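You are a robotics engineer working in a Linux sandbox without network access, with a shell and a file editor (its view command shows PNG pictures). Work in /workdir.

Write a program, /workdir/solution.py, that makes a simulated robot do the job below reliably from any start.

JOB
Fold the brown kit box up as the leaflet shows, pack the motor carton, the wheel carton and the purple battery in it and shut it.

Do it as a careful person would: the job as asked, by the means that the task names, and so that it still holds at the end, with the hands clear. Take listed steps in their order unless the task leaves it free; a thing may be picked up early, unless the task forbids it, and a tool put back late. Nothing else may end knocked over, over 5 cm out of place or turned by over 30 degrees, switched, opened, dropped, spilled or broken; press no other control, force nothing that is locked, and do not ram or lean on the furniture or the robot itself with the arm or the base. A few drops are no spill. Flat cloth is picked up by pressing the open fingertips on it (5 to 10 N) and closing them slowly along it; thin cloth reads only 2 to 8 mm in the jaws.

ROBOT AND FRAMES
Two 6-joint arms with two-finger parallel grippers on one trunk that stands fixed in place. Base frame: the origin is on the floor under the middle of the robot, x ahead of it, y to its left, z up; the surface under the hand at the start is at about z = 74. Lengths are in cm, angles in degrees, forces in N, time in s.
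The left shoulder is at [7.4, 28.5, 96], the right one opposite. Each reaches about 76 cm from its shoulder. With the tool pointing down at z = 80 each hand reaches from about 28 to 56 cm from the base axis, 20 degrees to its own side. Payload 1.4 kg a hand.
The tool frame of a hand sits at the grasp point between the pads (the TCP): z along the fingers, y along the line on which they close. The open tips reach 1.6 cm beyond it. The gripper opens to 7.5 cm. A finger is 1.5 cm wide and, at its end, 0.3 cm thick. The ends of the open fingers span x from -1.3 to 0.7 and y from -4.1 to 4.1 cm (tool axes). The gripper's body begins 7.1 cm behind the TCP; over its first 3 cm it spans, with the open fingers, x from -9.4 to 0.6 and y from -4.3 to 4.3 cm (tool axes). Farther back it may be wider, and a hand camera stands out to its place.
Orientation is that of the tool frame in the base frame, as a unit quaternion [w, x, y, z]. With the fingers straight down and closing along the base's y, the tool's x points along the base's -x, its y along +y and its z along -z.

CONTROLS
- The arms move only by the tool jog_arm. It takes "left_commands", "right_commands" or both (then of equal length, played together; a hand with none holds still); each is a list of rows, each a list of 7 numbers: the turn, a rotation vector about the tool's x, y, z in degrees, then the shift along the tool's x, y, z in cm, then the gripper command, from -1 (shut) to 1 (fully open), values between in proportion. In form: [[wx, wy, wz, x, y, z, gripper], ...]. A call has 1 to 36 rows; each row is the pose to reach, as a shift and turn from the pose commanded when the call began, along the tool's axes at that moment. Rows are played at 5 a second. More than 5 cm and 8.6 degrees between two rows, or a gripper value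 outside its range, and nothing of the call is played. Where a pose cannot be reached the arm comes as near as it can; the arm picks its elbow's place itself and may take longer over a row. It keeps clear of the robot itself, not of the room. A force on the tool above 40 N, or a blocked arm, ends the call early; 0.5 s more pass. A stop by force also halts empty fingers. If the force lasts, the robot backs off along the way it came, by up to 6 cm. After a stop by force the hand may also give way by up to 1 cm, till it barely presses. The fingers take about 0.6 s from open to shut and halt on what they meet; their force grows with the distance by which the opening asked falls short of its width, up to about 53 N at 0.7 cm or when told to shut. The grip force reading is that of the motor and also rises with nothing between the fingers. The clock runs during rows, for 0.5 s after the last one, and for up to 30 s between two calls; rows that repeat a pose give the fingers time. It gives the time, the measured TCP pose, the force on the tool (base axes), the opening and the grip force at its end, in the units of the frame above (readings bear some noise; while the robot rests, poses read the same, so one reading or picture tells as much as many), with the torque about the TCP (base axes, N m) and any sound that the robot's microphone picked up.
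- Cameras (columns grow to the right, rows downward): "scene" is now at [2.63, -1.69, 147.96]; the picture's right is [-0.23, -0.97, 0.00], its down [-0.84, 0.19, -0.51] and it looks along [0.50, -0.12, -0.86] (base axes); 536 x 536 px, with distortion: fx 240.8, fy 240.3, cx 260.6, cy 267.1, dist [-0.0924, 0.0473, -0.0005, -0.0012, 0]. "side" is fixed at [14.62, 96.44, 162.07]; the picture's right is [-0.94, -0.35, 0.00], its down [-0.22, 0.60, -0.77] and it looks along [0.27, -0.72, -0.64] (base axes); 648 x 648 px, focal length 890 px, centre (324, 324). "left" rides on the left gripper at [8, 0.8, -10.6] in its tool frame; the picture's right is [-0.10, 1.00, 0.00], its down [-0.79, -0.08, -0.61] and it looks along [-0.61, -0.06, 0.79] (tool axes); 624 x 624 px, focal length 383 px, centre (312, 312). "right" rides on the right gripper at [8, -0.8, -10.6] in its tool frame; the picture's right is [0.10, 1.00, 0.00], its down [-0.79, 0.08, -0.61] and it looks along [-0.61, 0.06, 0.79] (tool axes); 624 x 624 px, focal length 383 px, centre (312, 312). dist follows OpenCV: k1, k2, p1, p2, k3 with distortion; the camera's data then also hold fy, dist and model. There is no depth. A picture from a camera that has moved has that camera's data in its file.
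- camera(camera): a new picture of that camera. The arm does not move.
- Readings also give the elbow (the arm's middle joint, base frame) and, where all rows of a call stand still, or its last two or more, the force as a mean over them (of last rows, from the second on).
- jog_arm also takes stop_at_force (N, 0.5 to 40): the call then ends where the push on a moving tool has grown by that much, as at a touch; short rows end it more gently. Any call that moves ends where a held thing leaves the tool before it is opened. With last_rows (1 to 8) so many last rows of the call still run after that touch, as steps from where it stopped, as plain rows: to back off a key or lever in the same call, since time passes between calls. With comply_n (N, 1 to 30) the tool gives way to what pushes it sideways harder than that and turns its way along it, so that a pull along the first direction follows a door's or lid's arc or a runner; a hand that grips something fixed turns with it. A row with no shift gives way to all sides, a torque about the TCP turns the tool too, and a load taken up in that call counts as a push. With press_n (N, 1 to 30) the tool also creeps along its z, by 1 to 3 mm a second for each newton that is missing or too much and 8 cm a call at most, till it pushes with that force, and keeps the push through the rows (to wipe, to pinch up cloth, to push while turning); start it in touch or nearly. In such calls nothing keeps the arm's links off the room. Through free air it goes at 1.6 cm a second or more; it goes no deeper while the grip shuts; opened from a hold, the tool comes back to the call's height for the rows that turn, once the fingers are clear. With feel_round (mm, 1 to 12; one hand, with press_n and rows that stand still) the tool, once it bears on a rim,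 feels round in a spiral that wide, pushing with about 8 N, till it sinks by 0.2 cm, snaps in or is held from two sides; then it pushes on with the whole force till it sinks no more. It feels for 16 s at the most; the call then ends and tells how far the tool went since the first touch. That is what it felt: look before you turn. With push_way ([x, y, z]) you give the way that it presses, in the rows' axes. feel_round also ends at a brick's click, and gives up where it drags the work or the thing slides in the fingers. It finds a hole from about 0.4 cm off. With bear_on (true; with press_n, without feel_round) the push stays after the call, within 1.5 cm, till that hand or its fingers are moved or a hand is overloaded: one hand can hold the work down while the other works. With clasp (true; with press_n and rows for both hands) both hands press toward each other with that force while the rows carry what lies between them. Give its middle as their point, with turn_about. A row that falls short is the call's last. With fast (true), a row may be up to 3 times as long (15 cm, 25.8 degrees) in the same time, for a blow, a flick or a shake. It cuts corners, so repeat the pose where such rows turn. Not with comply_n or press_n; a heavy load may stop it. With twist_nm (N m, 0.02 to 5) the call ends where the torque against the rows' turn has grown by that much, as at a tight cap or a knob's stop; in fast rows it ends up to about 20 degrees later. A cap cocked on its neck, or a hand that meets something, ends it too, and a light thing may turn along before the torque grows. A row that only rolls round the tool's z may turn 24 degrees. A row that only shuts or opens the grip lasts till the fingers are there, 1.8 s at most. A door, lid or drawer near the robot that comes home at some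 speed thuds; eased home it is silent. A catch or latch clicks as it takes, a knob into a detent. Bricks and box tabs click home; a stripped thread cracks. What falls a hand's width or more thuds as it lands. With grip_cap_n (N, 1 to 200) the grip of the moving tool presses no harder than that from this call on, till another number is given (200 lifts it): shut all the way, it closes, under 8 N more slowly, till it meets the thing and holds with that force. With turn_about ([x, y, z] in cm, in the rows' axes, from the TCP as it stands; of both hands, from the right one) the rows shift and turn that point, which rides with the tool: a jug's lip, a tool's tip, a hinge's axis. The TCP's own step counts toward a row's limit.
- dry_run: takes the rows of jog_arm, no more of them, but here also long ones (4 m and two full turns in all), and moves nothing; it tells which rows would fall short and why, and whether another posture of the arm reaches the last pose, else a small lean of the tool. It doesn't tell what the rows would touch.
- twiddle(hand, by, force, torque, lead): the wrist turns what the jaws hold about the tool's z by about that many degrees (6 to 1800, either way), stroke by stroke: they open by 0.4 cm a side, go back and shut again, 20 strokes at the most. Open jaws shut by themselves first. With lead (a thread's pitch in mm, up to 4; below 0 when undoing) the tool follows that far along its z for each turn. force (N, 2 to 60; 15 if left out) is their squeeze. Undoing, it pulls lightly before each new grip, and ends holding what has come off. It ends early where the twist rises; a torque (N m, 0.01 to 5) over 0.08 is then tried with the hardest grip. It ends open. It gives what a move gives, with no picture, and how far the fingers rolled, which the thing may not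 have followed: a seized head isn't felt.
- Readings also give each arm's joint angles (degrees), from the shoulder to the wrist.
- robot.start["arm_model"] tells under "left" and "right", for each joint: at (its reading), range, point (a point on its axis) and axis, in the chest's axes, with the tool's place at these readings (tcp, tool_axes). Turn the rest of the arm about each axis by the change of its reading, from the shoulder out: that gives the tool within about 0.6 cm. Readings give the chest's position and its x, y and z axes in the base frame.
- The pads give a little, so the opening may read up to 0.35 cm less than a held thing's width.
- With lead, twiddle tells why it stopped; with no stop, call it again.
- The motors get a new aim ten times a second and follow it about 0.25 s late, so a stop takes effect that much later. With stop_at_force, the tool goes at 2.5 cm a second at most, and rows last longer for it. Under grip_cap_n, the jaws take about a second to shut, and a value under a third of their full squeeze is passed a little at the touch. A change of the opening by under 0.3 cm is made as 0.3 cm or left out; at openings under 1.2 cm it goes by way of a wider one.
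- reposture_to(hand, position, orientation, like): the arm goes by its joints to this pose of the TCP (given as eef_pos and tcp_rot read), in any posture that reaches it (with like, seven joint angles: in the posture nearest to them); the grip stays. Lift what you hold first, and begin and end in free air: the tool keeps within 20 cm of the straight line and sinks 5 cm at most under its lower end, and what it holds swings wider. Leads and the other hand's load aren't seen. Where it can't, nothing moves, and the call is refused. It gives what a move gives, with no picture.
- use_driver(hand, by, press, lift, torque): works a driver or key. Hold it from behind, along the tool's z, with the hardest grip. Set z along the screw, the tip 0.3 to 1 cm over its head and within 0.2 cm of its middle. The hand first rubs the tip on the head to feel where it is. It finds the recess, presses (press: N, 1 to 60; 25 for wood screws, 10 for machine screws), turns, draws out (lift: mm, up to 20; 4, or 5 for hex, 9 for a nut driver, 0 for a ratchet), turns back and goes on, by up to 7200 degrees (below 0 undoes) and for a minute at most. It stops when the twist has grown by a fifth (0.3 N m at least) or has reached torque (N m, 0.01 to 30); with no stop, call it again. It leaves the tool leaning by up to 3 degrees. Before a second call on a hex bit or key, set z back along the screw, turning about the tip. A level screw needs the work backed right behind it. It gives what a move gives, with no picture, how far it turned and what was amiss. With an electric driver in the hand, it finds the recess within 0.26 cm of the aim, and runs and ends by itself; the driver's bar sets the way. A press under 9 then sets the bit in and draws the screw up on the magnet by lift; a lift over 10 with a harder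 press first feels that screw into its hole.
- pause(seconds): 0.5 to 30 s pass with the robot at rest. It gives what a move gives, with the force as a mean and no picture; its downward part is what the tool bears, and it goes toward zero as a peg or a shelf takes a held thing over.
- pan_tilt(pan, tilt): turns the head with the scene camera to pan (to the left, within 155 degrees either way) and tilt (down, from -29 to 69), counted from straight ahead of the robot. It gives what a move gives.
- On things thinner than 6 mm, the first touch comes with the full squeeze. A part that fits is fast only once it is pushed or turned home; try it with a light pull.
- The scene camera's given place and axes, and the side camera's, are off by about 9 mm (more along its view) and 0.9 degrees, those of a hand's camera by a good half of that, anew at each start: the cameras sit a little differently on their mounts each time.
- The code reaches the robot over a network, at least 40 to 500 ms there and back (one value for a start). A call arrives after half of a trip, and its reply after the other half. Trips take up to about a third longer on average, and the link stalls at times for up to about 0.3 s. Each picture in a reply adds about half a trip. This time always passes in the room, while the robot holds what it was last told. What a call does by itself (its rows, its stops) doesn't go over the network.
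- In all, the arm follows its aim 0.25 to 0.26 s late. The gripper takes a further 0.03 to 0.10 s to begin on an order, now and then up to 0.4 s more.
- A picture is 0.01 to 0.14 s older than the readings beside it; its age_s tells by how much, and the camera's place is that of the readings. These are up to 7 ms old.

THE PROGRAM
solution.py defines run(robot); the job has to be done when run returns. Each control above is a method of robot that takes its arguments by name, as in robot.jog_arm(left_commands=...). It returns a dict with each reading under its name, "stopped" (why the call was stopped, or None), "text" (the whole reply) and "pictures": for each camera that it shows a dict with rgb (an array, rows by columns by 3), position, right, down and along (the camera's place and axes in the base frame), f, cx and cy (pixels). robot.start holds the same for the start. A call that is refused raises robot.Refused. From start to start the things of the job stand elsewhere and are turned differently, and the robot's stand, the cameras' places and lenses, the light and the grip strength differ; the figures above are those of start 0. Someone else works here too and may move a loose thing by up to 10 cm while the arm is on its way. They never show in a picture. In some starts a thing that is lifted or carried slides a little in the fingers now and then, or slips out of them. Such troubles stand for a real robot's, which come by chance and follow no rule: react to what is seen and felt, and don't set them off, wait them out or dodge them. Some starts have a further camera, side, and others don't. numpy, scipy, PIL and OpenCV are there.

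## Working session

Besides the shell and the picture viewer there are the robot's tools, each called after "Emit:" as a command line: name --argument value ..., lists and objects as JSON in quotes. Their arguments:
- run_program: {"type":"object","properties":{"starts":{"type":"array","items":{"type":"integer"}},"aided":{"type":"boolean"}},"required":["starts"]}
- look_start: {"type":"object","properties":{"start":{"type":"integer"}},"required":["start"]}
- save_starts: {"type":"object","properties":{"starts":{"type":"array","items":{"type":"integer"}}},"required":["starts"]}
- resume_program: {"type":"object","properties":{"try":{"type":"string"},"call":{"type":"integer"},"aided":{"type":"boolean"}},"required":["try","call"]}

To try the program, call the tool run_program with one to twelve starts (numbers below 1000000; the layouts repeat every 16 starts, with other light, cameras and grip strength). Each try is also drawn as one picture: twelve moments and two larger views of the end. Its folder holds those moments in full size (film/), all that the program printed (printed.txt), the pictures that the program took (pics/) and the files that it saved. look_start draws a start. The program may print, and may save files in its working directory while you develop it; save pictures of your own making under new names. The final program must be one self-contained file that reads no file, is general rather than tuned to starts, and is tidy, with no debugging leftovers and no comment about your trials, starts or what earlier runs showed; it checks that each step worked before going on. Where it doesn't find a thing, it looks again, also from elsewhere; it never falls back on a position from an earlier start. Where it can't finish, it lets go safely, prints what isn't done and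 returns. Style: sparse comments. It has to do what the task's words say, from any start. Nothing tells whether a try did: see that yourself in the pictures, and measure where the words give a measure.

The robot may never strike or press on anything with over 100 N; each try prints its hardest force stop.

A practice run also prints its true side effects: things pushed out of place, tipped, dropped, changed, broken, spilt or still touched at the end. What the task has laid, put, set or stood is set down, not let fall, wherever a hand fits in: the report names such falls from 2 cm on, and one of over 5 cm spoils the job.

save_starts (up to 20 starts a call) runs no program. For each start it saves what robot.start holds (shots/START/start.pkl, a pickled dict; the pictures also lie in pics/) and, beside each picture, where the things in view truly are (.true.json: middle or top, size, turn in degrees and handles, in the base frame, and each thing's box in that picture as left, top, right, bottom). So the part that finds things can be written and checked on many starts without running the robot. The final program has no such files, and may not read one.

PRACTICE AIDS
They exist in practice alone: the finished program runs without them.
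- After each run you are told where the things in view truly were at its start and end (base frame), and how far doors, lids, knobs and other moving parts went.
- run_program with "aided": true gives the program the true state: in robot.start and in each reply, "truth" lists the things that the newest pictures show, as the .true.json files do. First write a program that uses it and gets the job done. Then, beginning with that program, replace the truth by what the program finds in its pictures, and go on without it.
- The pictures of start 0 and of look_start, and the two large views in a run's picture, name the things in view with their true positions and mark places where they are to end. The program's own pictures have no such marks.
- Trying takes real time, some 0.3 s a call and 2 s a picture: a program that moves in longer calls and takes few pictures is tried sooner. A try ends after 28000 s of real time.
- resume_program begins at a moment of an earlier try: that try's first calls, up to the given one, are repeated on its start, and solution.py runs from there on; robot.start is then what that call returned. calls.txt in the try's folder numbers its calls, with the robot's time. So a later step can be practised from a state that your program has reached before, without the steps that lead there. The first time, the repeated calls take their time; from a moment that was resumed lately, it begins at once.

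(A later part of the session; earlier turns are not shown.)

```bash
cd /workdir && ls && wc -l dev/{kin,model,see,body,sight,job,debug}.py && cat dev/job.py
```

```text
dev
mk.py
pics
runs
shots
show.sh
solution.py
start0
tmp
  101 dev/kin.py
   82 dev/model.py
  166 dev/see.py
  215 dev/body.py
  139 dev/sight.py
  262 dev/job.py
  123 dev/debug.py
 1088 total


OTHER = {'left': 'right', 'right': 'left'}
WORKER = {'left': 'right', 'right': 'left'}  # the hand that folds each side wall
P = {}  #DEV
MOMENT = 22.0  # N cm at which a long crease yields
sin, cos = lambda a: math.sin(math.radians(a)), lambda a: math.cos(math.radians(a))


class Crease:
    """A crease in the box's frame at a place along it, with the way out along the flat panel and the way it folds."""
    def __init__(s, box, name, along, length):
        parent, hinge, _ = PANELS[name]
        R, t = frames(box.angles)[parent]
        n = V(*hinge[2:], 0)
        s.o = R @ (V(hinge[0], hinge[1], CARD / 2) + abs(np.cross(n, Z)) * along) + t
        s.n, s.up, s.length, s.name = R @ n, R @ Z, length, name
        s.t = np.cross(s.n, s.up)

    def way(s, angle):
        return s.n * cos(angle) + s.up * sin(angle)

    def at(s, angle, radius=None):
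        """A point on the outer face of the panel, folded that far."""
        return s.o + s.way(angle) * (radius or s.length) - s.way(angle + 90) * CARD / 2


def leaning(hand, degrees, out=0):
    """The fingers lean away from the other hand and close across the box."""
    return tool(V(math.tan(math.radians(out)), -SIDE[hand] * math.tan(math.radians(degrees)), -1), SIDE[hand] * Y)


def home(body, box, *hands):
    """Takes the hands up to where their cameras overlook the box."""
    body.swing(**{h: box.aim((-4, 17 * SIDE[h] + 2, 20), tool(V(0.1, 0, -1), V(-0.4, SIDE[h], 0)), OPEN) for h in hands or HANDS})


def drag(body, box, goal):
    stages = [Box(*(box.place + (goal - box.place) * t)) for t in np.linspace(0, 1, 5)]
    paths = {}
    for h, v in (('left', 18), ('right', -8)):
        points = [b.at(0, v, CARD) for b in stages]
        pull = 7 * (0.5 * unit(points[-1] - points[0]) - Z)
        a, b = (Aim(p, tool(V(0.1, -0.25 * SIDE[h], -1), -X)) for p in (points[0], points[-1]))
        paths[h] = [a.shifted(3 * Z), a, a.but(F=-7 * Z), *(a.but(p=p, F=pull) for p in points), b.but(F=pull), b.but(F=-7 * Z), b, b.shifted(4 * Z)]
    body.swing(**{h: p[0] for h, p in paths.items()})
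    body.go(**{h: p[1:] for h, p in paths.items()}, step=1)
    box.move(*goal)


def holder(box, hand, u, v, lean=40, turn=0, gap=4.0):
    """The aim that sets a hand on the card and presses it down lightly."""
    return box.aim((u, v, CARD), rot(Z, turn) @ leaning(hand, lean), gap, -9 * Z, V(0.6, 0, 1.6))


def push(body, hand, aims, hold, press=18, **options):
    """One hand goes through the aims while the other holds the card down against it; both end with a light load."""
    held = [hold.but(F=-press * Z - a.F * (0.6, 0.6, 0)) for a in aims[:-1]]
    body.go(**{hand: aims, OTHER[hand]: held + [hold]}, **options)


def land(body, hand, aims, hold):
    """Brings one hand down through the aims and sets the other on the card."""
    body.swing(**{hand: aims[0].eased(5 * Z), OTHER[hand]: hold.eased(5 * Z)})
    body.go(**{hand: aims, OTHER[hand]: [hold.eased(), hold]}, step=1.2)


def leave(body, rise=6):
    body.go(**{h: [a.aim.eased(), a.aim.eased(rise * Z)] for h, a in body.arm.items()}, step=1.5)


def start_far_side(body, box, along=2.9):
    """Starts the far wall's crease by pushing on the edge of its back ear: bent up, the ear is a lever."""
    c, gap = Crease(box, 'right side', 8.33, 4.55), 5.0
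    R = rot(c.t, -8) @ leaning('left', 32)
    pad = V(0.6, np.sign(R[:, 1] @ c.n) * gap / 2, 1.6)

    def aim(wall, ear, inward, across, below=0.0):
        edge = c.at(wall) + along * (Y * cos(ear) + c.way(wall + 90) * sin(ear))
        return box.aim(edge - below * Z, R, gap, c.way(wall + 90) * across - c.way(wall) * inward, pad)
    hold = holder(box, 'right', -6.5, 7.3 + along, 35, -40)
    out = box.R @ c.n
    beside = aim(0, 0, 0, -2).shifted(0.6 * out)
    engage = [aim(0, 0, 4, -4)] + [aim(0, 0, 8, -5)] * 3 + [aim(0, 0, 8, -1)]
    land(body, 'left', [beside.eased(Z), beside], hold)
    state(body, box, 'landed', 'left')  #DEV
    if box.angles['right back ear'] < 12:
        push(body, 'left', engage + [aim(3, 7, 7, 1), aim(8, 24, 6, 2), aim(10, 50, 5, 2), aim(10, 50, 0, 0).shifted(Z)], hold, step=0.7)
        state(body, box, 'ear', 'left')  #DEV
        body.go(left=[aim(10, 50, 0, 0).shifted(2 * out + Z), beside.eased(Z + 0.3 * out), beside], step=1.2)
        state(body, box, 'again', 'left')  #DEV
    sweep = [aim(wall, ear, 9.5, 2.2, 0.5) for wall, ear in ((6, 20), (12, 32), (20, 42), (30, 45), (45, 45), (45, 45))]
    push(body, 'left', engage + sweep + [aim(35, 45, 0, 0).shifted(out)], hold, step=0.6)
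    state(body, box, 'start', 'left')  #DEV
    body.go(left=aim(25, 45, 0, 0).shifted(2.5 * out))
    leave(body)


def raise_side(body, box, side, top=100, most=11):
    """Sweeps a started side wall up with a pad against its edge, and on with the fingertip on its face."""
    hand, name = WORKER[side], side + ' side'
    s = SIDE[hand]
    c = Crease(box, name, 2.5 * s, 4.8)
    first = box.angles[name]
    depth = min(c.at(first)[2], 1.3)

    def aim(a):
        gap = np.interp(a, (20, 45, 70), (6, 3.2, 2.4))
        R = rot(c.t, -4 if s > 0 else -12) @ leaning(hand, 32, np.interp(a, (20, 60), (8, 16)) if s > 0 else 0)
        slope = min(np.interp(a - first, (0, 12), (-25 if first < 16 else -5, 14)), max(90 - a, -62))
        force = c.way(180 - slope) * (min(MOMENT / 4.8 / sin(min(a + 10, 90)), 8) if a < 90 else np.interp(a, (90, 110, 130, 160), (6, 7, 11, most)))
        tip = c.at(a) - Z * np.interp(a, (40, 90), (depth, 1.3)) if a < 90 else c.at(a, 3.5)
        return box.aim(tip, R, gap, force, V(0.6, np.sign(R[:, 1] @ c.n) * gap / 2, 1.6))
    hold = holder(box, OTHER[hand], -5 * s, -2.2 * s, 38, -25 if s > 0 else -5)
    beside = aim(first).eased(0.7 * box.R @ c.n)
    land(body, hand, [beside.shifted(Z), beside], hold)
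    angles = np.r_[first, first, np.arange(first, 45, 4), np.arange(max(first + 5, 50), top, 10), top, top, top]
    push(body, hand, [aim(a) for a in angles] + [aim(top - 15).eased()], hold, step=0.9)
    state(body, box, 'sweep', hand)  #DEV
    body.go(**{hand: [aim(a).eased() for a in np.linspace(top - 15, 0.55 * top - 8, 4)]})
    leave(body)


def wall_grip(box, side, angle, v=7.9, lean=22, tilt=0.0):
    """The left hand shut on a side wall, with the floor tilted up about the near crease."""
    wall, near = Crease(box, side + ' side', v, 4.8), Crease(box, 'left side', v, 4.8)
    foot = near.o + rot(wall.t, tilt) @ (wall.o - near.o)
    return box.aim(foot + wall.way(angle) * 2.3, rot(wall.t, angle - 90) @ leaning('left', lean), 0, -2 * Z, V(0.6, 0, 1.6))


def take_wall(body, box, side, angle, **where):
    grip, out = wall_grip(box, side, angle, **where), 4.8 * cos(box.angles[side + ' side'])
    around = grip.eased((out / 2 - 2.3 * cos(angle) - 0.2) * box.R @ Crease(box, side + ' side', 0, 0).n).but(gap=abs(out) + 3.5)
    body.swing(left=around.shifted(6 * Z))
    body.go(left=around, step=1)
    body.go(left=grip.but(gap=1.6), rows=6)
    for _ in range(4):
        body.go(left=grip, hold=2)
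        if body.arm['left'].gap < 0.4:
            break
    state(body, box, 'pinched', 'left')  #DEV
    return grip


def let_go(body, hand, gap=3.0):
    aim = body.arm[hand].aim.eased()
    body.go(**{hand: [aim, aim.but(gap=gap), aim.but(gap=gap), aim.but(gap=gap).shifted(-6 * aim.R[:, 2])]}, rows=2)


def start_near_side(body, box, tilt=70):
    """Holds the near wall on the table and swings the rest of the blank up about its crease."""
    hold = box.aim((-10.9, -3, CARD), leaning('right', 20, 12), 0, -15 * Z, V(0.6, 0, 1.6))
    take_wall(body, box, 'right', 90)
    body.swing(right=hold.eased(5 * Z))
    body.go(right=[hold.eased(), hold.but(F=-9 * Z)], step=1.2)
    swing = [wall_grip(box, 'right', 90 + t / 3, tilt=t).eased() for t in np.linspace(0, tilt, 8)]
    body.go(left=swing, right=hold, hold=4)
    state(body, box, 'tilted', *HANDS)  #DEV
    body.go(left=swing[:2:-1], right=hold)
    body.go(right=[hold.eased(), hold.eased(V(-2, -3, 5))], step=1.2)
    body.go(left=swing[2::-1])
    state(body, box, 'down', *HANDS)  #DEV


def overfold_far_side(body, box, top=145):
    """Folds the far wall well past upright; the grip across the ear's crease keeps the ear flat."""
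    body.go(left=[wall_grip(box, 'right', a).but(F=-6 * Z) for a in np.linspace(95, top, 6)], hold=5)
    state(body, box, 'over', 'left')  #DEV
    body.go(left=[wall_grip(box, 'right', a) for a in (120, 100, 80)], rows=2)
    let_go(body, 'left')


def swing_ear(body, box, name, top=168):
    """Swings an ear in over the floor with a shut hand, well past square so that it stays there."""
    hand = 'right' if 'front' in name else 'left'
    first = box.angles[name]
    c = Crease(box, name, 0, 4.2)
    c.o = c.o + c.t * (2.0 - c.o[2]) / c.t[2]
    R = leaning(hand, 31)

    def aim(a, push=1.5, clear=0.0):
        towards = c.way(a + 90)
        reach = max((R @ V(x, y, 0)) @ towards for x in (0.6, -1.6) for y in (0.6, -0.6))
        return box.aim(c.at(a) - towards * (reach + clear), R, 0, towards * push, V(0, 0, 1.6))
    beside = aim(first, 0, 2.0)
    body.swing(**{hand: beside.shifted(7 * Z)})
    body.go(**{hand: beside}, step=1.2)
    body.go(**{hand: [aim(a) for a in np.r_[np.arange(first, top, 12), top, top, top]]}, step=1.2)
    state(body, box, 'ear', hand)  #DEV
    body.go(**{hand: [aim(a, 0) for a in np.linspace(top, 75, 5)] + [aim(75, 0).shifted(7 * Z)]}, step=1.5)


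def fold_front_ear(body, box, side):
    take_wall(body, box, side, 82, v=5.5, lean=32)
    swing_ear(body, box.folded({side + ' side': 82}), side + ' front ear')
    let_go(body, 'left')


def start_front(body, box):
    """Lifts the end of the flat front panels by pushing on its edge, until their crease has set."""
    R = rot(X, 6) @ tool(V(0.04, 0, -1), -X)
    aim = lambda v, w, inward, up: box.aim((0, v, w), R, 0, V(0, inward, up), V(-0.2, np.sign(R[1, 1]) * 0.3, 1.6))
    hold = holder(box, 'left', 0, 3, 38, 0)
    beside = aim(-19.3, 0, 0, -2)
    land(body, 'right', [beside.eased(Z), beside], hold)
    engage = [aim(-18.6, 0, 4, -4)] + [aim(-18.6, 0, 8, -5)] * 3 + [aim(-18.6, 0, 7, -1)]
    lift = [aim(*row, 0.5) for row in ((-18.4, 2, 7), (-18.1, 3, 6), (-17, 5, 5), (-16, 6.2, 4), (-14.5, 7.3, 3), (-12, 8.0, 3))]
    push(body, 'right', engage + lift + [aim(-13, 7.5, 0, 0)], hold, step=0.6)
    state(body, box, 'lifted', 'right')  #DEV
    body.go(right=aim(-19.5, 5, 0, 0))
    leave(body)


def on_flap(box, wall, top, inner, radius, force=0.0, slope=None, room=None, lean=20):
    """The right hand's inner fingertip on the inner wall; with room, the outer one stands that far from the front wall."""
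    c = Crease(box.folded({'front wall': wall, 'wall top': top}), 'inner wall', 0, 4.45)
    front, total = Crease(box, 'front wall', 0, 4.8), wall + top + inner
    R = rot(X, lean) @ tool(V(0.04, 0, -1), -X)
    across = R[:, 1] * np.sign(R[1, 1])
    facing = inner + max(80 - total, 0)
    tip = c.at(inner) - (4.45 - radius) * c.way(facing)
    normal = front.way(wall + 90)
    gap = 0.0 if room is None else min(((tip - front.at(wall)) @ normal + room) / (across @ normal), OPEN)
    along = c.way(facing + 90) if slope is None else Y * cos(slope) + Z * sin(slope)
    return box.aim(tip, R, gap, along * force, V(-0.2, np.sign(R[1, 1]) * (gap / 2 + 0.3 * (total < 160)), 1.6))


def raise_front(body, box):
    """Pushes the front wall upright and on till the creases at its top have set."""
    wall, top, inner = (box.angles[n] for n in ('front wall', 'wall top', 'inner wall'))
    hold = holder(box, 'left', 0, 3, 38, 0)
    beside = on_flap(box, wall, top, inner, 2.7).shifted(-1.5 * box.R @ Y)
    land(body, 'right', [beside.eased(2 * Z), beside], hold)
    up = [on_flap(box, a, top + 5, inner + 5, 2.4, 3) for a in np.arange(wall, 86, 10)]
    over = [on_flap(box, 92, a, 10, 2.4, 4.5) for a in (10, 25, 40, 55, 65, 65)]
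    push(body, 'right', up + over + [on_flap(box, 75, 50, 5, 2.4)], hold, step=0.8)
    state(body, box, 'over', 'right')  #DEV
    body.go(right=on_flap(box, 45, 30, 0, 2.4))
    leave(body)


def roll_front(body, box):
    """Rolls the inner wall over the ears while the front wall still leans out, and squeezes the two till the tabs click."""
    wall, top, inner = (box.angles[n] for n in ('front wall', 'wall top', 'inner wall'))
    hold = holder(box, 'left', 0, 3, 38, 0)
    beside = on_flap(box, wall, top, inner, 2.6).shifted(-1.2 * box.R @ Y)
    land(body, 'right', [beside.eased(2 * Z), beside], hold)
    over = [on_flap(box, wall, top, inner, 2.6, 1), on_flap(box, 72, 58, 5, 2.6, 2.5, -55), on_flap(box, 76, 75, 10, 2.6, 4, -85, 1.5),
            on_flap(box, 78, 90, 12, 2.6, 5, -90, 0.8)]
    down = [on_flap(box, a, 90, b, r, 6, slope, 0.0, lean) for a, b, r, slope, lean in (
        (82, 25, 2.6, -75, 20), (85, 40, 2.7, -60, 15), (87, 55, 2.9, -45, 8), (89, 70, 3.1, -35, 3))]
    if P.get('pics'):  #DEV
        for k, part in enumerate((over[:3], over[3:], *([d] for d in down))):  #DEV
            push(body, 'right', part + part[-1:] * 2, hold, step=0.6); state(body, box, 'roll', 'right')  #DEV
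        peek(body, box)  #DEV
    else: push(body, 'right', over + down + down[-1:] * 2, hold, step=0.6)
    shut = box.aim((0, -8.3, 1.6), tool(V(0.04, 0, -1), -X), 0, V(0, 4, -3), V(-0.2, 0, 1.6))
    body.go(right=shut, hold=4)
    state(body, box, 'shut', 'right')  #DEV
    if P.get('pics'): peek(body, box)  #DEV
    body.go(right=[shut.eased().but(gap=4)], rows=4)
    leave(body)
```

```bash
cd /workdir && cat dev/body.py dev/debug.py dev/e40.py mk.py show.sh
```

```text
TABLE = 74.0
OPEN = 7.5
TIP = V(0, 0, 1.6)
SLACK = V(0.26, 1.25, 0.76, 0.71, 0.70, 0.63)  # degrees that friction keeps each joint short of its command
STIFF = V(80, 80, 80, 10, 10, 10)  # N m per radian
FLEX = 0.1  # share of a joint's give under load that its reading does not show


class Trouble(Exception):
    pass


class Aim:
    """A true pose of the tool, given by the place p of its point `at`, with the opening and the force to exert there."""
    def __init__(s, p, R, gap=0.0, F=(0, 0, 0), at=TIP):
        s.p, s.R, s.gap, s.F, s.at = np.array(p, float), R, gap, np.array(F, float), np.array(at, float)

    @property
    def tcp(s):
        return s.p - s.R @ s.at

    def but(s, **changes):
        return Aim(**{**vars(s), **changes})

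    def on(s, at):
        return s.but(p=s.tcp + s.R @ at, at=at)

    def shifted(s, *d):
        return s.but(p=s.p + np.ravel(d))

    def eased(s, shift=0.0):
        return s.but(p=s.p + shift, F=np.zeros(3))

    def towards(s, other, t):
        mix = lambda a, b: a + (b - a) * t
        return Aim(mix(s.p, other.p), s.R @ turned(rotvec(s.R.T @ other.R) * t), mix(s.gap, other.gap), mix(s.F, other.F), mix(s.at, other.at))


class Arm:
    """One arm, with the measured errors of its joints and of its camera's mount."""
    def __init__(s, name, reading):
        s.name = name
        s.offset, s.mount = np.zeros(6), np.zeros(6)
        s.slack, s.sag, s.lags = SLACK.copy(), np.zeros(6), []
        s.read(reading)
        s.rest()

    def read(s, reading):
        s.q = ik(s.name, np.array(reading[s.name + '_eef_pos'], float), quat_R(reading[s.name + '_tcp_rot']))
        s.gap = reading[s.name + '_finger_gap']

    def rest(s):
        s.sent, s.way = s.q, np.zeros(6)
        s.aim = Aim(*fk(s.name, s.q + s.offset), s.gap, at=np.zeros(3)).on(TIP)

    def strain(s):
        """Degrees by which the load keeps each joint from its command."""
        return s.sent + s.sag - s.q - s.way * s.slack

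    def pose(s):
        return fk(s.name, s.q + s.offset - FLEX * s.strain())

    def place(s, at=None):
        p, R = s.pose()
        return p + R @ (s.aim.at if at is None else at)

    def joints(s, aim):
        q = ik(s.name, aim.tcp, aim.R)
        return None if q is None else q - s.offset

    def room(s, aim):
        """Degrees left to the nearest joint limit."""
        q = s.joints(aim)
        return -99.0 if q is None else min((q - LIMITS[:, 0]).min(), (LIMITS[:, 1] - q).min())

    def reachable(s, aim):
        """The aim, with the fingers tipped away from the shoulder as far as the joints need it."""
        across = np.cross(aim.p - (6, 30 * SIDE[s.name], 0), Z)
        for tip in range(0, 25):
            tipped = aim.but(R=rot(across, tip) @ aim.R)
            if s.room(tipped) > 4:
                return tipped
        return aim

    def levers(s, q, at):
        J = jacobian(s.name, q + s.offset)
        return 0.573 * J[:3].T + np.cross(J[3:].T, fk(s.name, q + s.offset)[1] @ at / 100)

    def commands(s, aims):
        """Joint commands that reach the aims against friction and press with their force."""
        before, way, out = s.joints(s.aim), s.way, []
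        for aim in aims:
            if s.room(aim) < 1.0:
                raise Trouble(f'the {s.name} hand cannot reach {aim.p.round(1)}')
            q = s.joints(aim)
            way, before = np.clip(way + (q - before) / 0.15, -1, 1), q
            push = np.degrees(s.levers(q, aim.at) @ aim.F / STIFF) * (1 + FLEX) if aim.F.any() else 0
            out.append((np.clip(q + way * s.slack - s.sag + push, LIMITS[:, 0] + 0.3, LIMITS[:, 1] - 0.3), way, aim))
        return out

    def learn(s):
        """Refits friction and sag from where the arm has come to rest in free air."""
        s.lags.append((s.way, s.q - s.sent + s.way * SLACK))
        way, lag = map(np.array, zip(*s.lags[-30:]))
        for j in range(6):
            A = np.c_[-way[:, j], np.ones(len(way))] * (abs(way[:, j, None]) > 0.9)
            more, s.sag[j] = np.linalg.solve(A.T @ A + np.diag([0.7, 1.5]), A.T @ lag[:, j])
            s.slack[j] = SLACK[j] + more

    def force(s):
        """The force exerted at the aim's point, from the joints' springs less their friction."""
        torque = STIFF * np.radians(s.strain())
        w = 1 / (STIFF * np.radians(s.slack))
        return np.linalg.lstsq(s.levers(s.q, s.aim.at) * w[:, None], torque * w, rcond=None)[0]

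    def camera(s, q, eye, offset=None, mount=None):
        p, R = fk(s.name, q + (s.offset if offset is None else offset))
        mount = s.mount if mount is None else mount
        return p + R @ (eye[0] + mount[:3]), R @ turned(mount[3:]) @ eye[1]


class Body:
    def __init__(s, robot):
        s.robot = robot
        s.arm = {h: Arm(h, robot.start) for h in HANDS}

    def call(s, control, **arguments):
        try:
            reply = getattr(s.robot, control)(**arguments)
        except s.robot.Refused as why:
            raise Trouble(f'{control} was refused: {why}')
        for arm in s.arm.values():
            if arm.name + '_eef_pos' in reply:
                arm.read(reply)
        return reply

    def settle(s, hand, aim):
        """Goes to the aim through free air, and so learns the commanded pose anew."""
        arm = s.arm[hand]
        before, arm.sent = arm.q, arm.joints(aim)
        p, R = fk(hand, arm.sent)
        s.call('reposture_to', hand=hand, position=p.tolist(), orientation=R_quat(R))
        arm.way = np.clip((arm.sent - before) / SLACK, -1, 1)
        arm.aim = Aim(*arm.pose(), arm.aim.gap, at=np.zeros(3)).on(TIP)

    def recover(s):
        """Draws both hands back from whatever they touch."""
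        rows = {h + '_commands': [[0, 0, 0, 0, 0, -back, min(a.gap + 1.5, OPEN) / 3.75 - 1] for back in (0, 0, 2, 4, 6)] for h, a in s.arm.items()}
        s.call('jog_arm', **rows)
        for h, arm in s.arm.items():
            arm.rest()
            s.settle(h, arm.aim.shifted(0, 2 * SIDE[h], 5))

    def go(s, step=2.0, turn=4.5, rows=1, hold=0, by_joints=False, **options):
        """Moves the named hands together through an aim or a list of aims each."""
        goals = {h: options.pop(h) for h in HANDS if h in options}
        goals = {h: [s.arm[h].aim, *map(s.arm[h].reachable, g if isinstance(g, list) else [g])] for h, g in goals.items()}
        paths = {h: [] for h in goals}
        for k in range(max(map(len, goals.values())) - 1):
            legs = {h: (g[min(k, len(g) - 1)], g[min(k + 1, len(g) - 1)]) for h, g in goals.items()}
            n = max(max(np.linalg.norm(b.tcp - a.tcp) / step, np.linalg.norm(rotvec(a.R.T @ b.R)) / turn,
                        np.linalg.norm(b.F - a.F) / 2.5, rows) for a, b in legs.values())
            for h, (a, b) in legs.items():
                shares = np.linspace(0, 1, math.ceil(n) + 1)[1:]
                if by_joints:
                    q0, q1 = ik(h, a.tcp, a.R), ik(h, b.tcp, b.R)
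                    if q1 is None:
                        raise Trouble(f'the {h} hand cannot reach {b.p.round(1)}')
                    paths[h] += [Aim(*fk(h, q0 + (q1 - q0) * t), b.gap, at=np.zeros(3)).on(b.at) for t in shares]
                else:
                    paths[h] += [a.towards(b, t) for t in shares]
        return s.play({h: p + p[-1:] * hold for h, p in paths.items()}, **options)

    def play(s, paths, **options):
        hands = list(paths)
        now, plan = [(s.arm[h].sent,) for h in hands], []
        for row in zip(*[s.arm[h].commands(paths[h]) for h in hands]):
            poses = [(fk(h, a[0]), fk(h, b[0])) for h, a, b in zip(hands, now, row)]
            n = max(max(np.linalg.norm(a[0] - b[0]) / 4.6, np.linalg.norm(rotvec(a[1].T @ b[1])) / 8.0, 1) for a, b in poses)
            n = math.ceil(n / 3 if options.get('fast') else n)
            plan += [[(a[0] + (b[0] - a[0]) * (i + 1) / n, *b[1:]) for a, b in zip(now, row)] for i in range(n)]
            now = row
        size = math.ceil(len(plan) / math.ceil(len(plan) / 36))
        for first in range(0, len(plan), size):
            part, commands = plan[first:first + size], {}
            for k, h in enumerate(hands):
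                p0, R0 = fk(h, s.arm[h].sent)
                rows = [(*fk(h, row[k][0]), row[k][2].gap) for row in part]
                commands[h + '_commands'] = [[*rotvec(R0.T @ R).tolist(), *(R0.T @ (p - p0)).tolist(), float(np.clip(gap / 3.75 - 1, -1, 1))]
                                             for p, R, gap in rows]
            reply = s.call('jog_arm', **commands, **options)
            for h, last in zip(hands, part[-1]):
                s.arm[h].sent, s.arm[h].way, s.arm[h].aim = last
            if reply['stopped'] or 'out of reach' in reply['text']:
                for h in hands:
                    s.arm[h].rest()
                raise Trouble(reply['stopped'] or 'a move fell short')
        return reply

    def swing(s, **goals):
        s.go(step=3.0, turn=5.5, hold=2, by_joints=True, **goals)
        for h in goals:
            s.arm[h].learn()

    def view(s, camera):
        view = View(s.call('camera', camera=camera)['pictures'][camera])
        view.arm = s.arm.get(camera)
        if view.arm:
            view.q = view.arm.q
            p, R = fk(camera, view.q)
            view.eye = R.T @ (view.p - p), R.T @ view.R
            view.p, view.R = view.arm.camera(view.q, view.eye)
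        return cardish(view)


import builtins, pickle, time, base64, zlib, traceback
np.set_printoptions(suppress=True, linewidth=220, precision=2)
_out = open('out.txt', 'w')
def print(*a):
    builtins.print(*a, file=_out, flush=True)

class D:
    T, fresh, log, pics, calls, clock, last, cps = {}, [], [], [], 0, 0.0, None, {}

def _note(r):
    for t in r.get('truth') or []:
        D.T[t['name'].replace('brown kit box ', '')] = t
    D.fresh = [t['name'].replace('brown kit box ', '') for t in r.get('truth') or []]
    if 'clock' in r: D.clock = r['clock']
    if 'left_eef_pos' in r: D.last = r

_call = Body.call
def _logged(s, control, **kw):
    r = _call(s, control, **kw)
    D.calls += 1
    _note(r)
    D.log.append((D.calls, control, {k: v for k, v in r.items() if k not in ('pictures', 'truth', 'text')}))
    if control == 'camera':
        D.pics.append(dict(call=D.calls, cam=kw['camera'], pic=r['pictures'][kw['camera']], truth=r.get('truth'), arms={h: dict(vars(a), aim=dict(vars(a.aim))) for h, a in s.arm.items()}))
    else:
        for line in r['text'].split('\n'):
            k = line.split(':')[0]
            if not (k.startswith(('left_', 'right_', 'chest', 'head', 'clock')) or 'joints allow' in k or 'so far' in k):
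                print('   !!', D.calls, line)
    return r
Body.call = _logged

def true_box(box):
    t = D.T['brown kit box']
    box.move(*t['centre'][:2], t['yaw'])
    for n in NAMES[1:]:
        if n in D.T and 'now' in D.T[n]: box.angles[n] = D.T[n]['now']

SHORT = {n: ''.join(w[0] for w in n.split()).upper() for n in NAMES}
SHORT.update({'lid': 'LID', 'lid flap': 'FLAP'})
def state(body, box, tag='', *hands):
    t = D.T.get('brown kit box')
    msg = f"[{D.calls} {D.clock:.0f}s] {tag}:"
    if t:
        d = box.local(V(*t['centre']))
        msg += f" box {d[0]:.1f} {d[1]:.1f} {d[2]:.1f} y{(t['yaw'] - box.place[2] + 180) % 360 - 180:.0f} t{t['tilt']:.0f} | " + ' '.join(f"{SHORT[n]} {D.T[n]['now']:.0f}" for n in D.fresh if n in SHORT and 'now' in D.T[n] and abs(D.T[n]['now']) > 0.5)
    f = lambda v: ','.join(f'{x:.1f}' for x in v)
    for h in hands:
        a = body.arm[h]
        msg += f" | {h[0]} {f(box.local(a.place()))} e {f((a.place() - a.aim.p) @ box.R)} F {','.join(f'{x:.0f}' for x in a.force() @ box.R)} g {a.gap:.1f}/{D.last[h + '_gripper_force']:.0f}"
    print(msg)
    D.cps[D.calls] = snapshot(body, box)

def snapshot(body, box):
    arms = {h: dict(vars(a), aim=dict(vars(a.aim))) for h, a in body.arm.items()}
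    return pickle.dumps(dict(arms=arms, box=vars(box), calls=D.calls, T=D.T))

def checkpoint(name, body, box):
    D.cps[name] = snapshot(body, box)
    print('checkpoint', name, 'call', D.calls)

def restore(robot):
    S = pickle.loads(zlib.decompress(base64.b64decode(SAVED)))
    body = Body.__new__(Body); body.robot = robot; body.arm = {}
    for h, d in S['arms'].items():
        a = body.arm[h] = Arm.__new__(Arm); vars(a).update(d); a.aim = Aim(**d['aim'])
    box = Box(0, 0, 0); vars(box).update(S['box'])
    D.calls, D.T = S['calls'], S['T']
    if type(robot).__name__ == 'Mock': robot.resume(body, D.T)
    return body, box

def begin(robot):
    body = Body(robot)
    body.doubt = V(1.5, 1.5, 0.9)
    for h in HANDS:
        body.settle(h, PARKED[h])
    box = find_blank(body)
    state(body, box, 'scene')
    if D.T:
        true_box(box); body.doubt = V(0.03, 0.03, 0.1)
    if type(robot).__name__ != 'Mock': calibrate(body, box)
    for a in body.arm.values(): print(a.slack, a.sag)
    checkpoint('cal', body, box)
    return body, box

def run(robot):
    _note(robot.start)
    body = None
    try:
        body, box = restore(robot) if 'SAVED' in globals() else begin(robot)
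        if type(robot).__name__ == 'Mock': robot.body, robot.box = body, box
        exp(body, box)
    except Trouble as e:
        print('FAILED', e, [f'{f.name}:{f.lineno}' for f in traceback.extract_tb(e.__traceback__)][1:4])
        if body: 
            state(body, box, 'at failure', *HANDS)
            body.call('camera', camera='side' if 'side' in robot.start.get('pictures', {}) or globals().get('HAS_SIDE') else 'scene')
    finally:
        pickle.dump((D.log, D.pics), open('log.pkl', 'wb'))
        pickle.dump(D.cps, open('cps.pkl', 'wb'))


MOCK = lambda body: type(body.robot).__name__ == 'Mock'
def look(body, box, **fake):
    if MOCK(body):
        box.angles.update({k.replace('_', ' '): v for k, v in fake.items()}); return
    body.view('side' if globals().get('HAS_SIDE', True) else 'scene')
    state(body, box, 'look')
    true_box(box)
    D.cps[D.calls] = snapshot(body, box)

def attempt(body, box, f, *a, **k):
    try:
        f(body, box, *a, **k)
    except Trouble as e:
        print(f.__name__, a, e)
        if not MOCK(body):
            state(body, box, 'stop', *HANDS); body.recover()

def peek(body, box, tag='peek'):
    if not MOCK(body): body.view('side' if globals().get('HAS_SIDE', True) else 'scene'); state(body, box, tag)
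def exp(body, box):
    P.update(pics=1)
    attempt(body, box, roll_front); look(body, box)
    home(body, box); body.view('left'); body.view('right')
#!/usr/bin/env python3
# mk.py exp.py [run checkpoint]
import sys, base64, zlib, glob, os, pickle
mods=[m for m in ('kin','model','see','body','sight','job','debug') if os.path.exists(f'/workdir/dev/{m}.py')]
s=''.join(open(f'/workdir/dev/{m}.py').read() for m in mods)+'\n\n'+open(f'/workdir/dev/{sys.argv[1]}.py').read()
if len(sys.argv)>2:
    d=glob.glob(f'/workdir/runs/{sys.argv[2]}*')[0]; k=sys.argv[3]; raw=open(f'{d}/cp_{k}.pkl','rb').read() if os.path.exists(f'{d}/cp_{k}.pkl') else pickle.load(open(f'{d}/cps.pkl','rb'))[int(k) if k.isdigit() else k]
    n=int(d.split('start')[1])
    s+=f'\nSAVED={base64.b64encode(zlib.compress(raw))!r}\nHAS_SIDE={os.path.exists(d+"/pics/000_side.png") or os.path.exists(f"/workdir/shots/{n}/pics/000_side.png")}\n'
    print('resume',os.path.basename(d),pickle.loads(raw)['calls'])
open('/workdir/solution.py','w').write(s)
#!/bin/bash
# show.sh [cols] [size]: output and pictures of the newest run
R=${RUN:-$(ls -d runs/* | tail -1)}; echo $R; cat $R/out.txt 2>/dev/null | cut -c1-260; tail -5 $R/printed.txt | cut -c1-300
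F=$(ls $R/pics/*.png | grep -v /000_); [ -n "$F" ] && python3 dev/mont.py tmp/a.png ${1:-4} ${2:-480} $F
```

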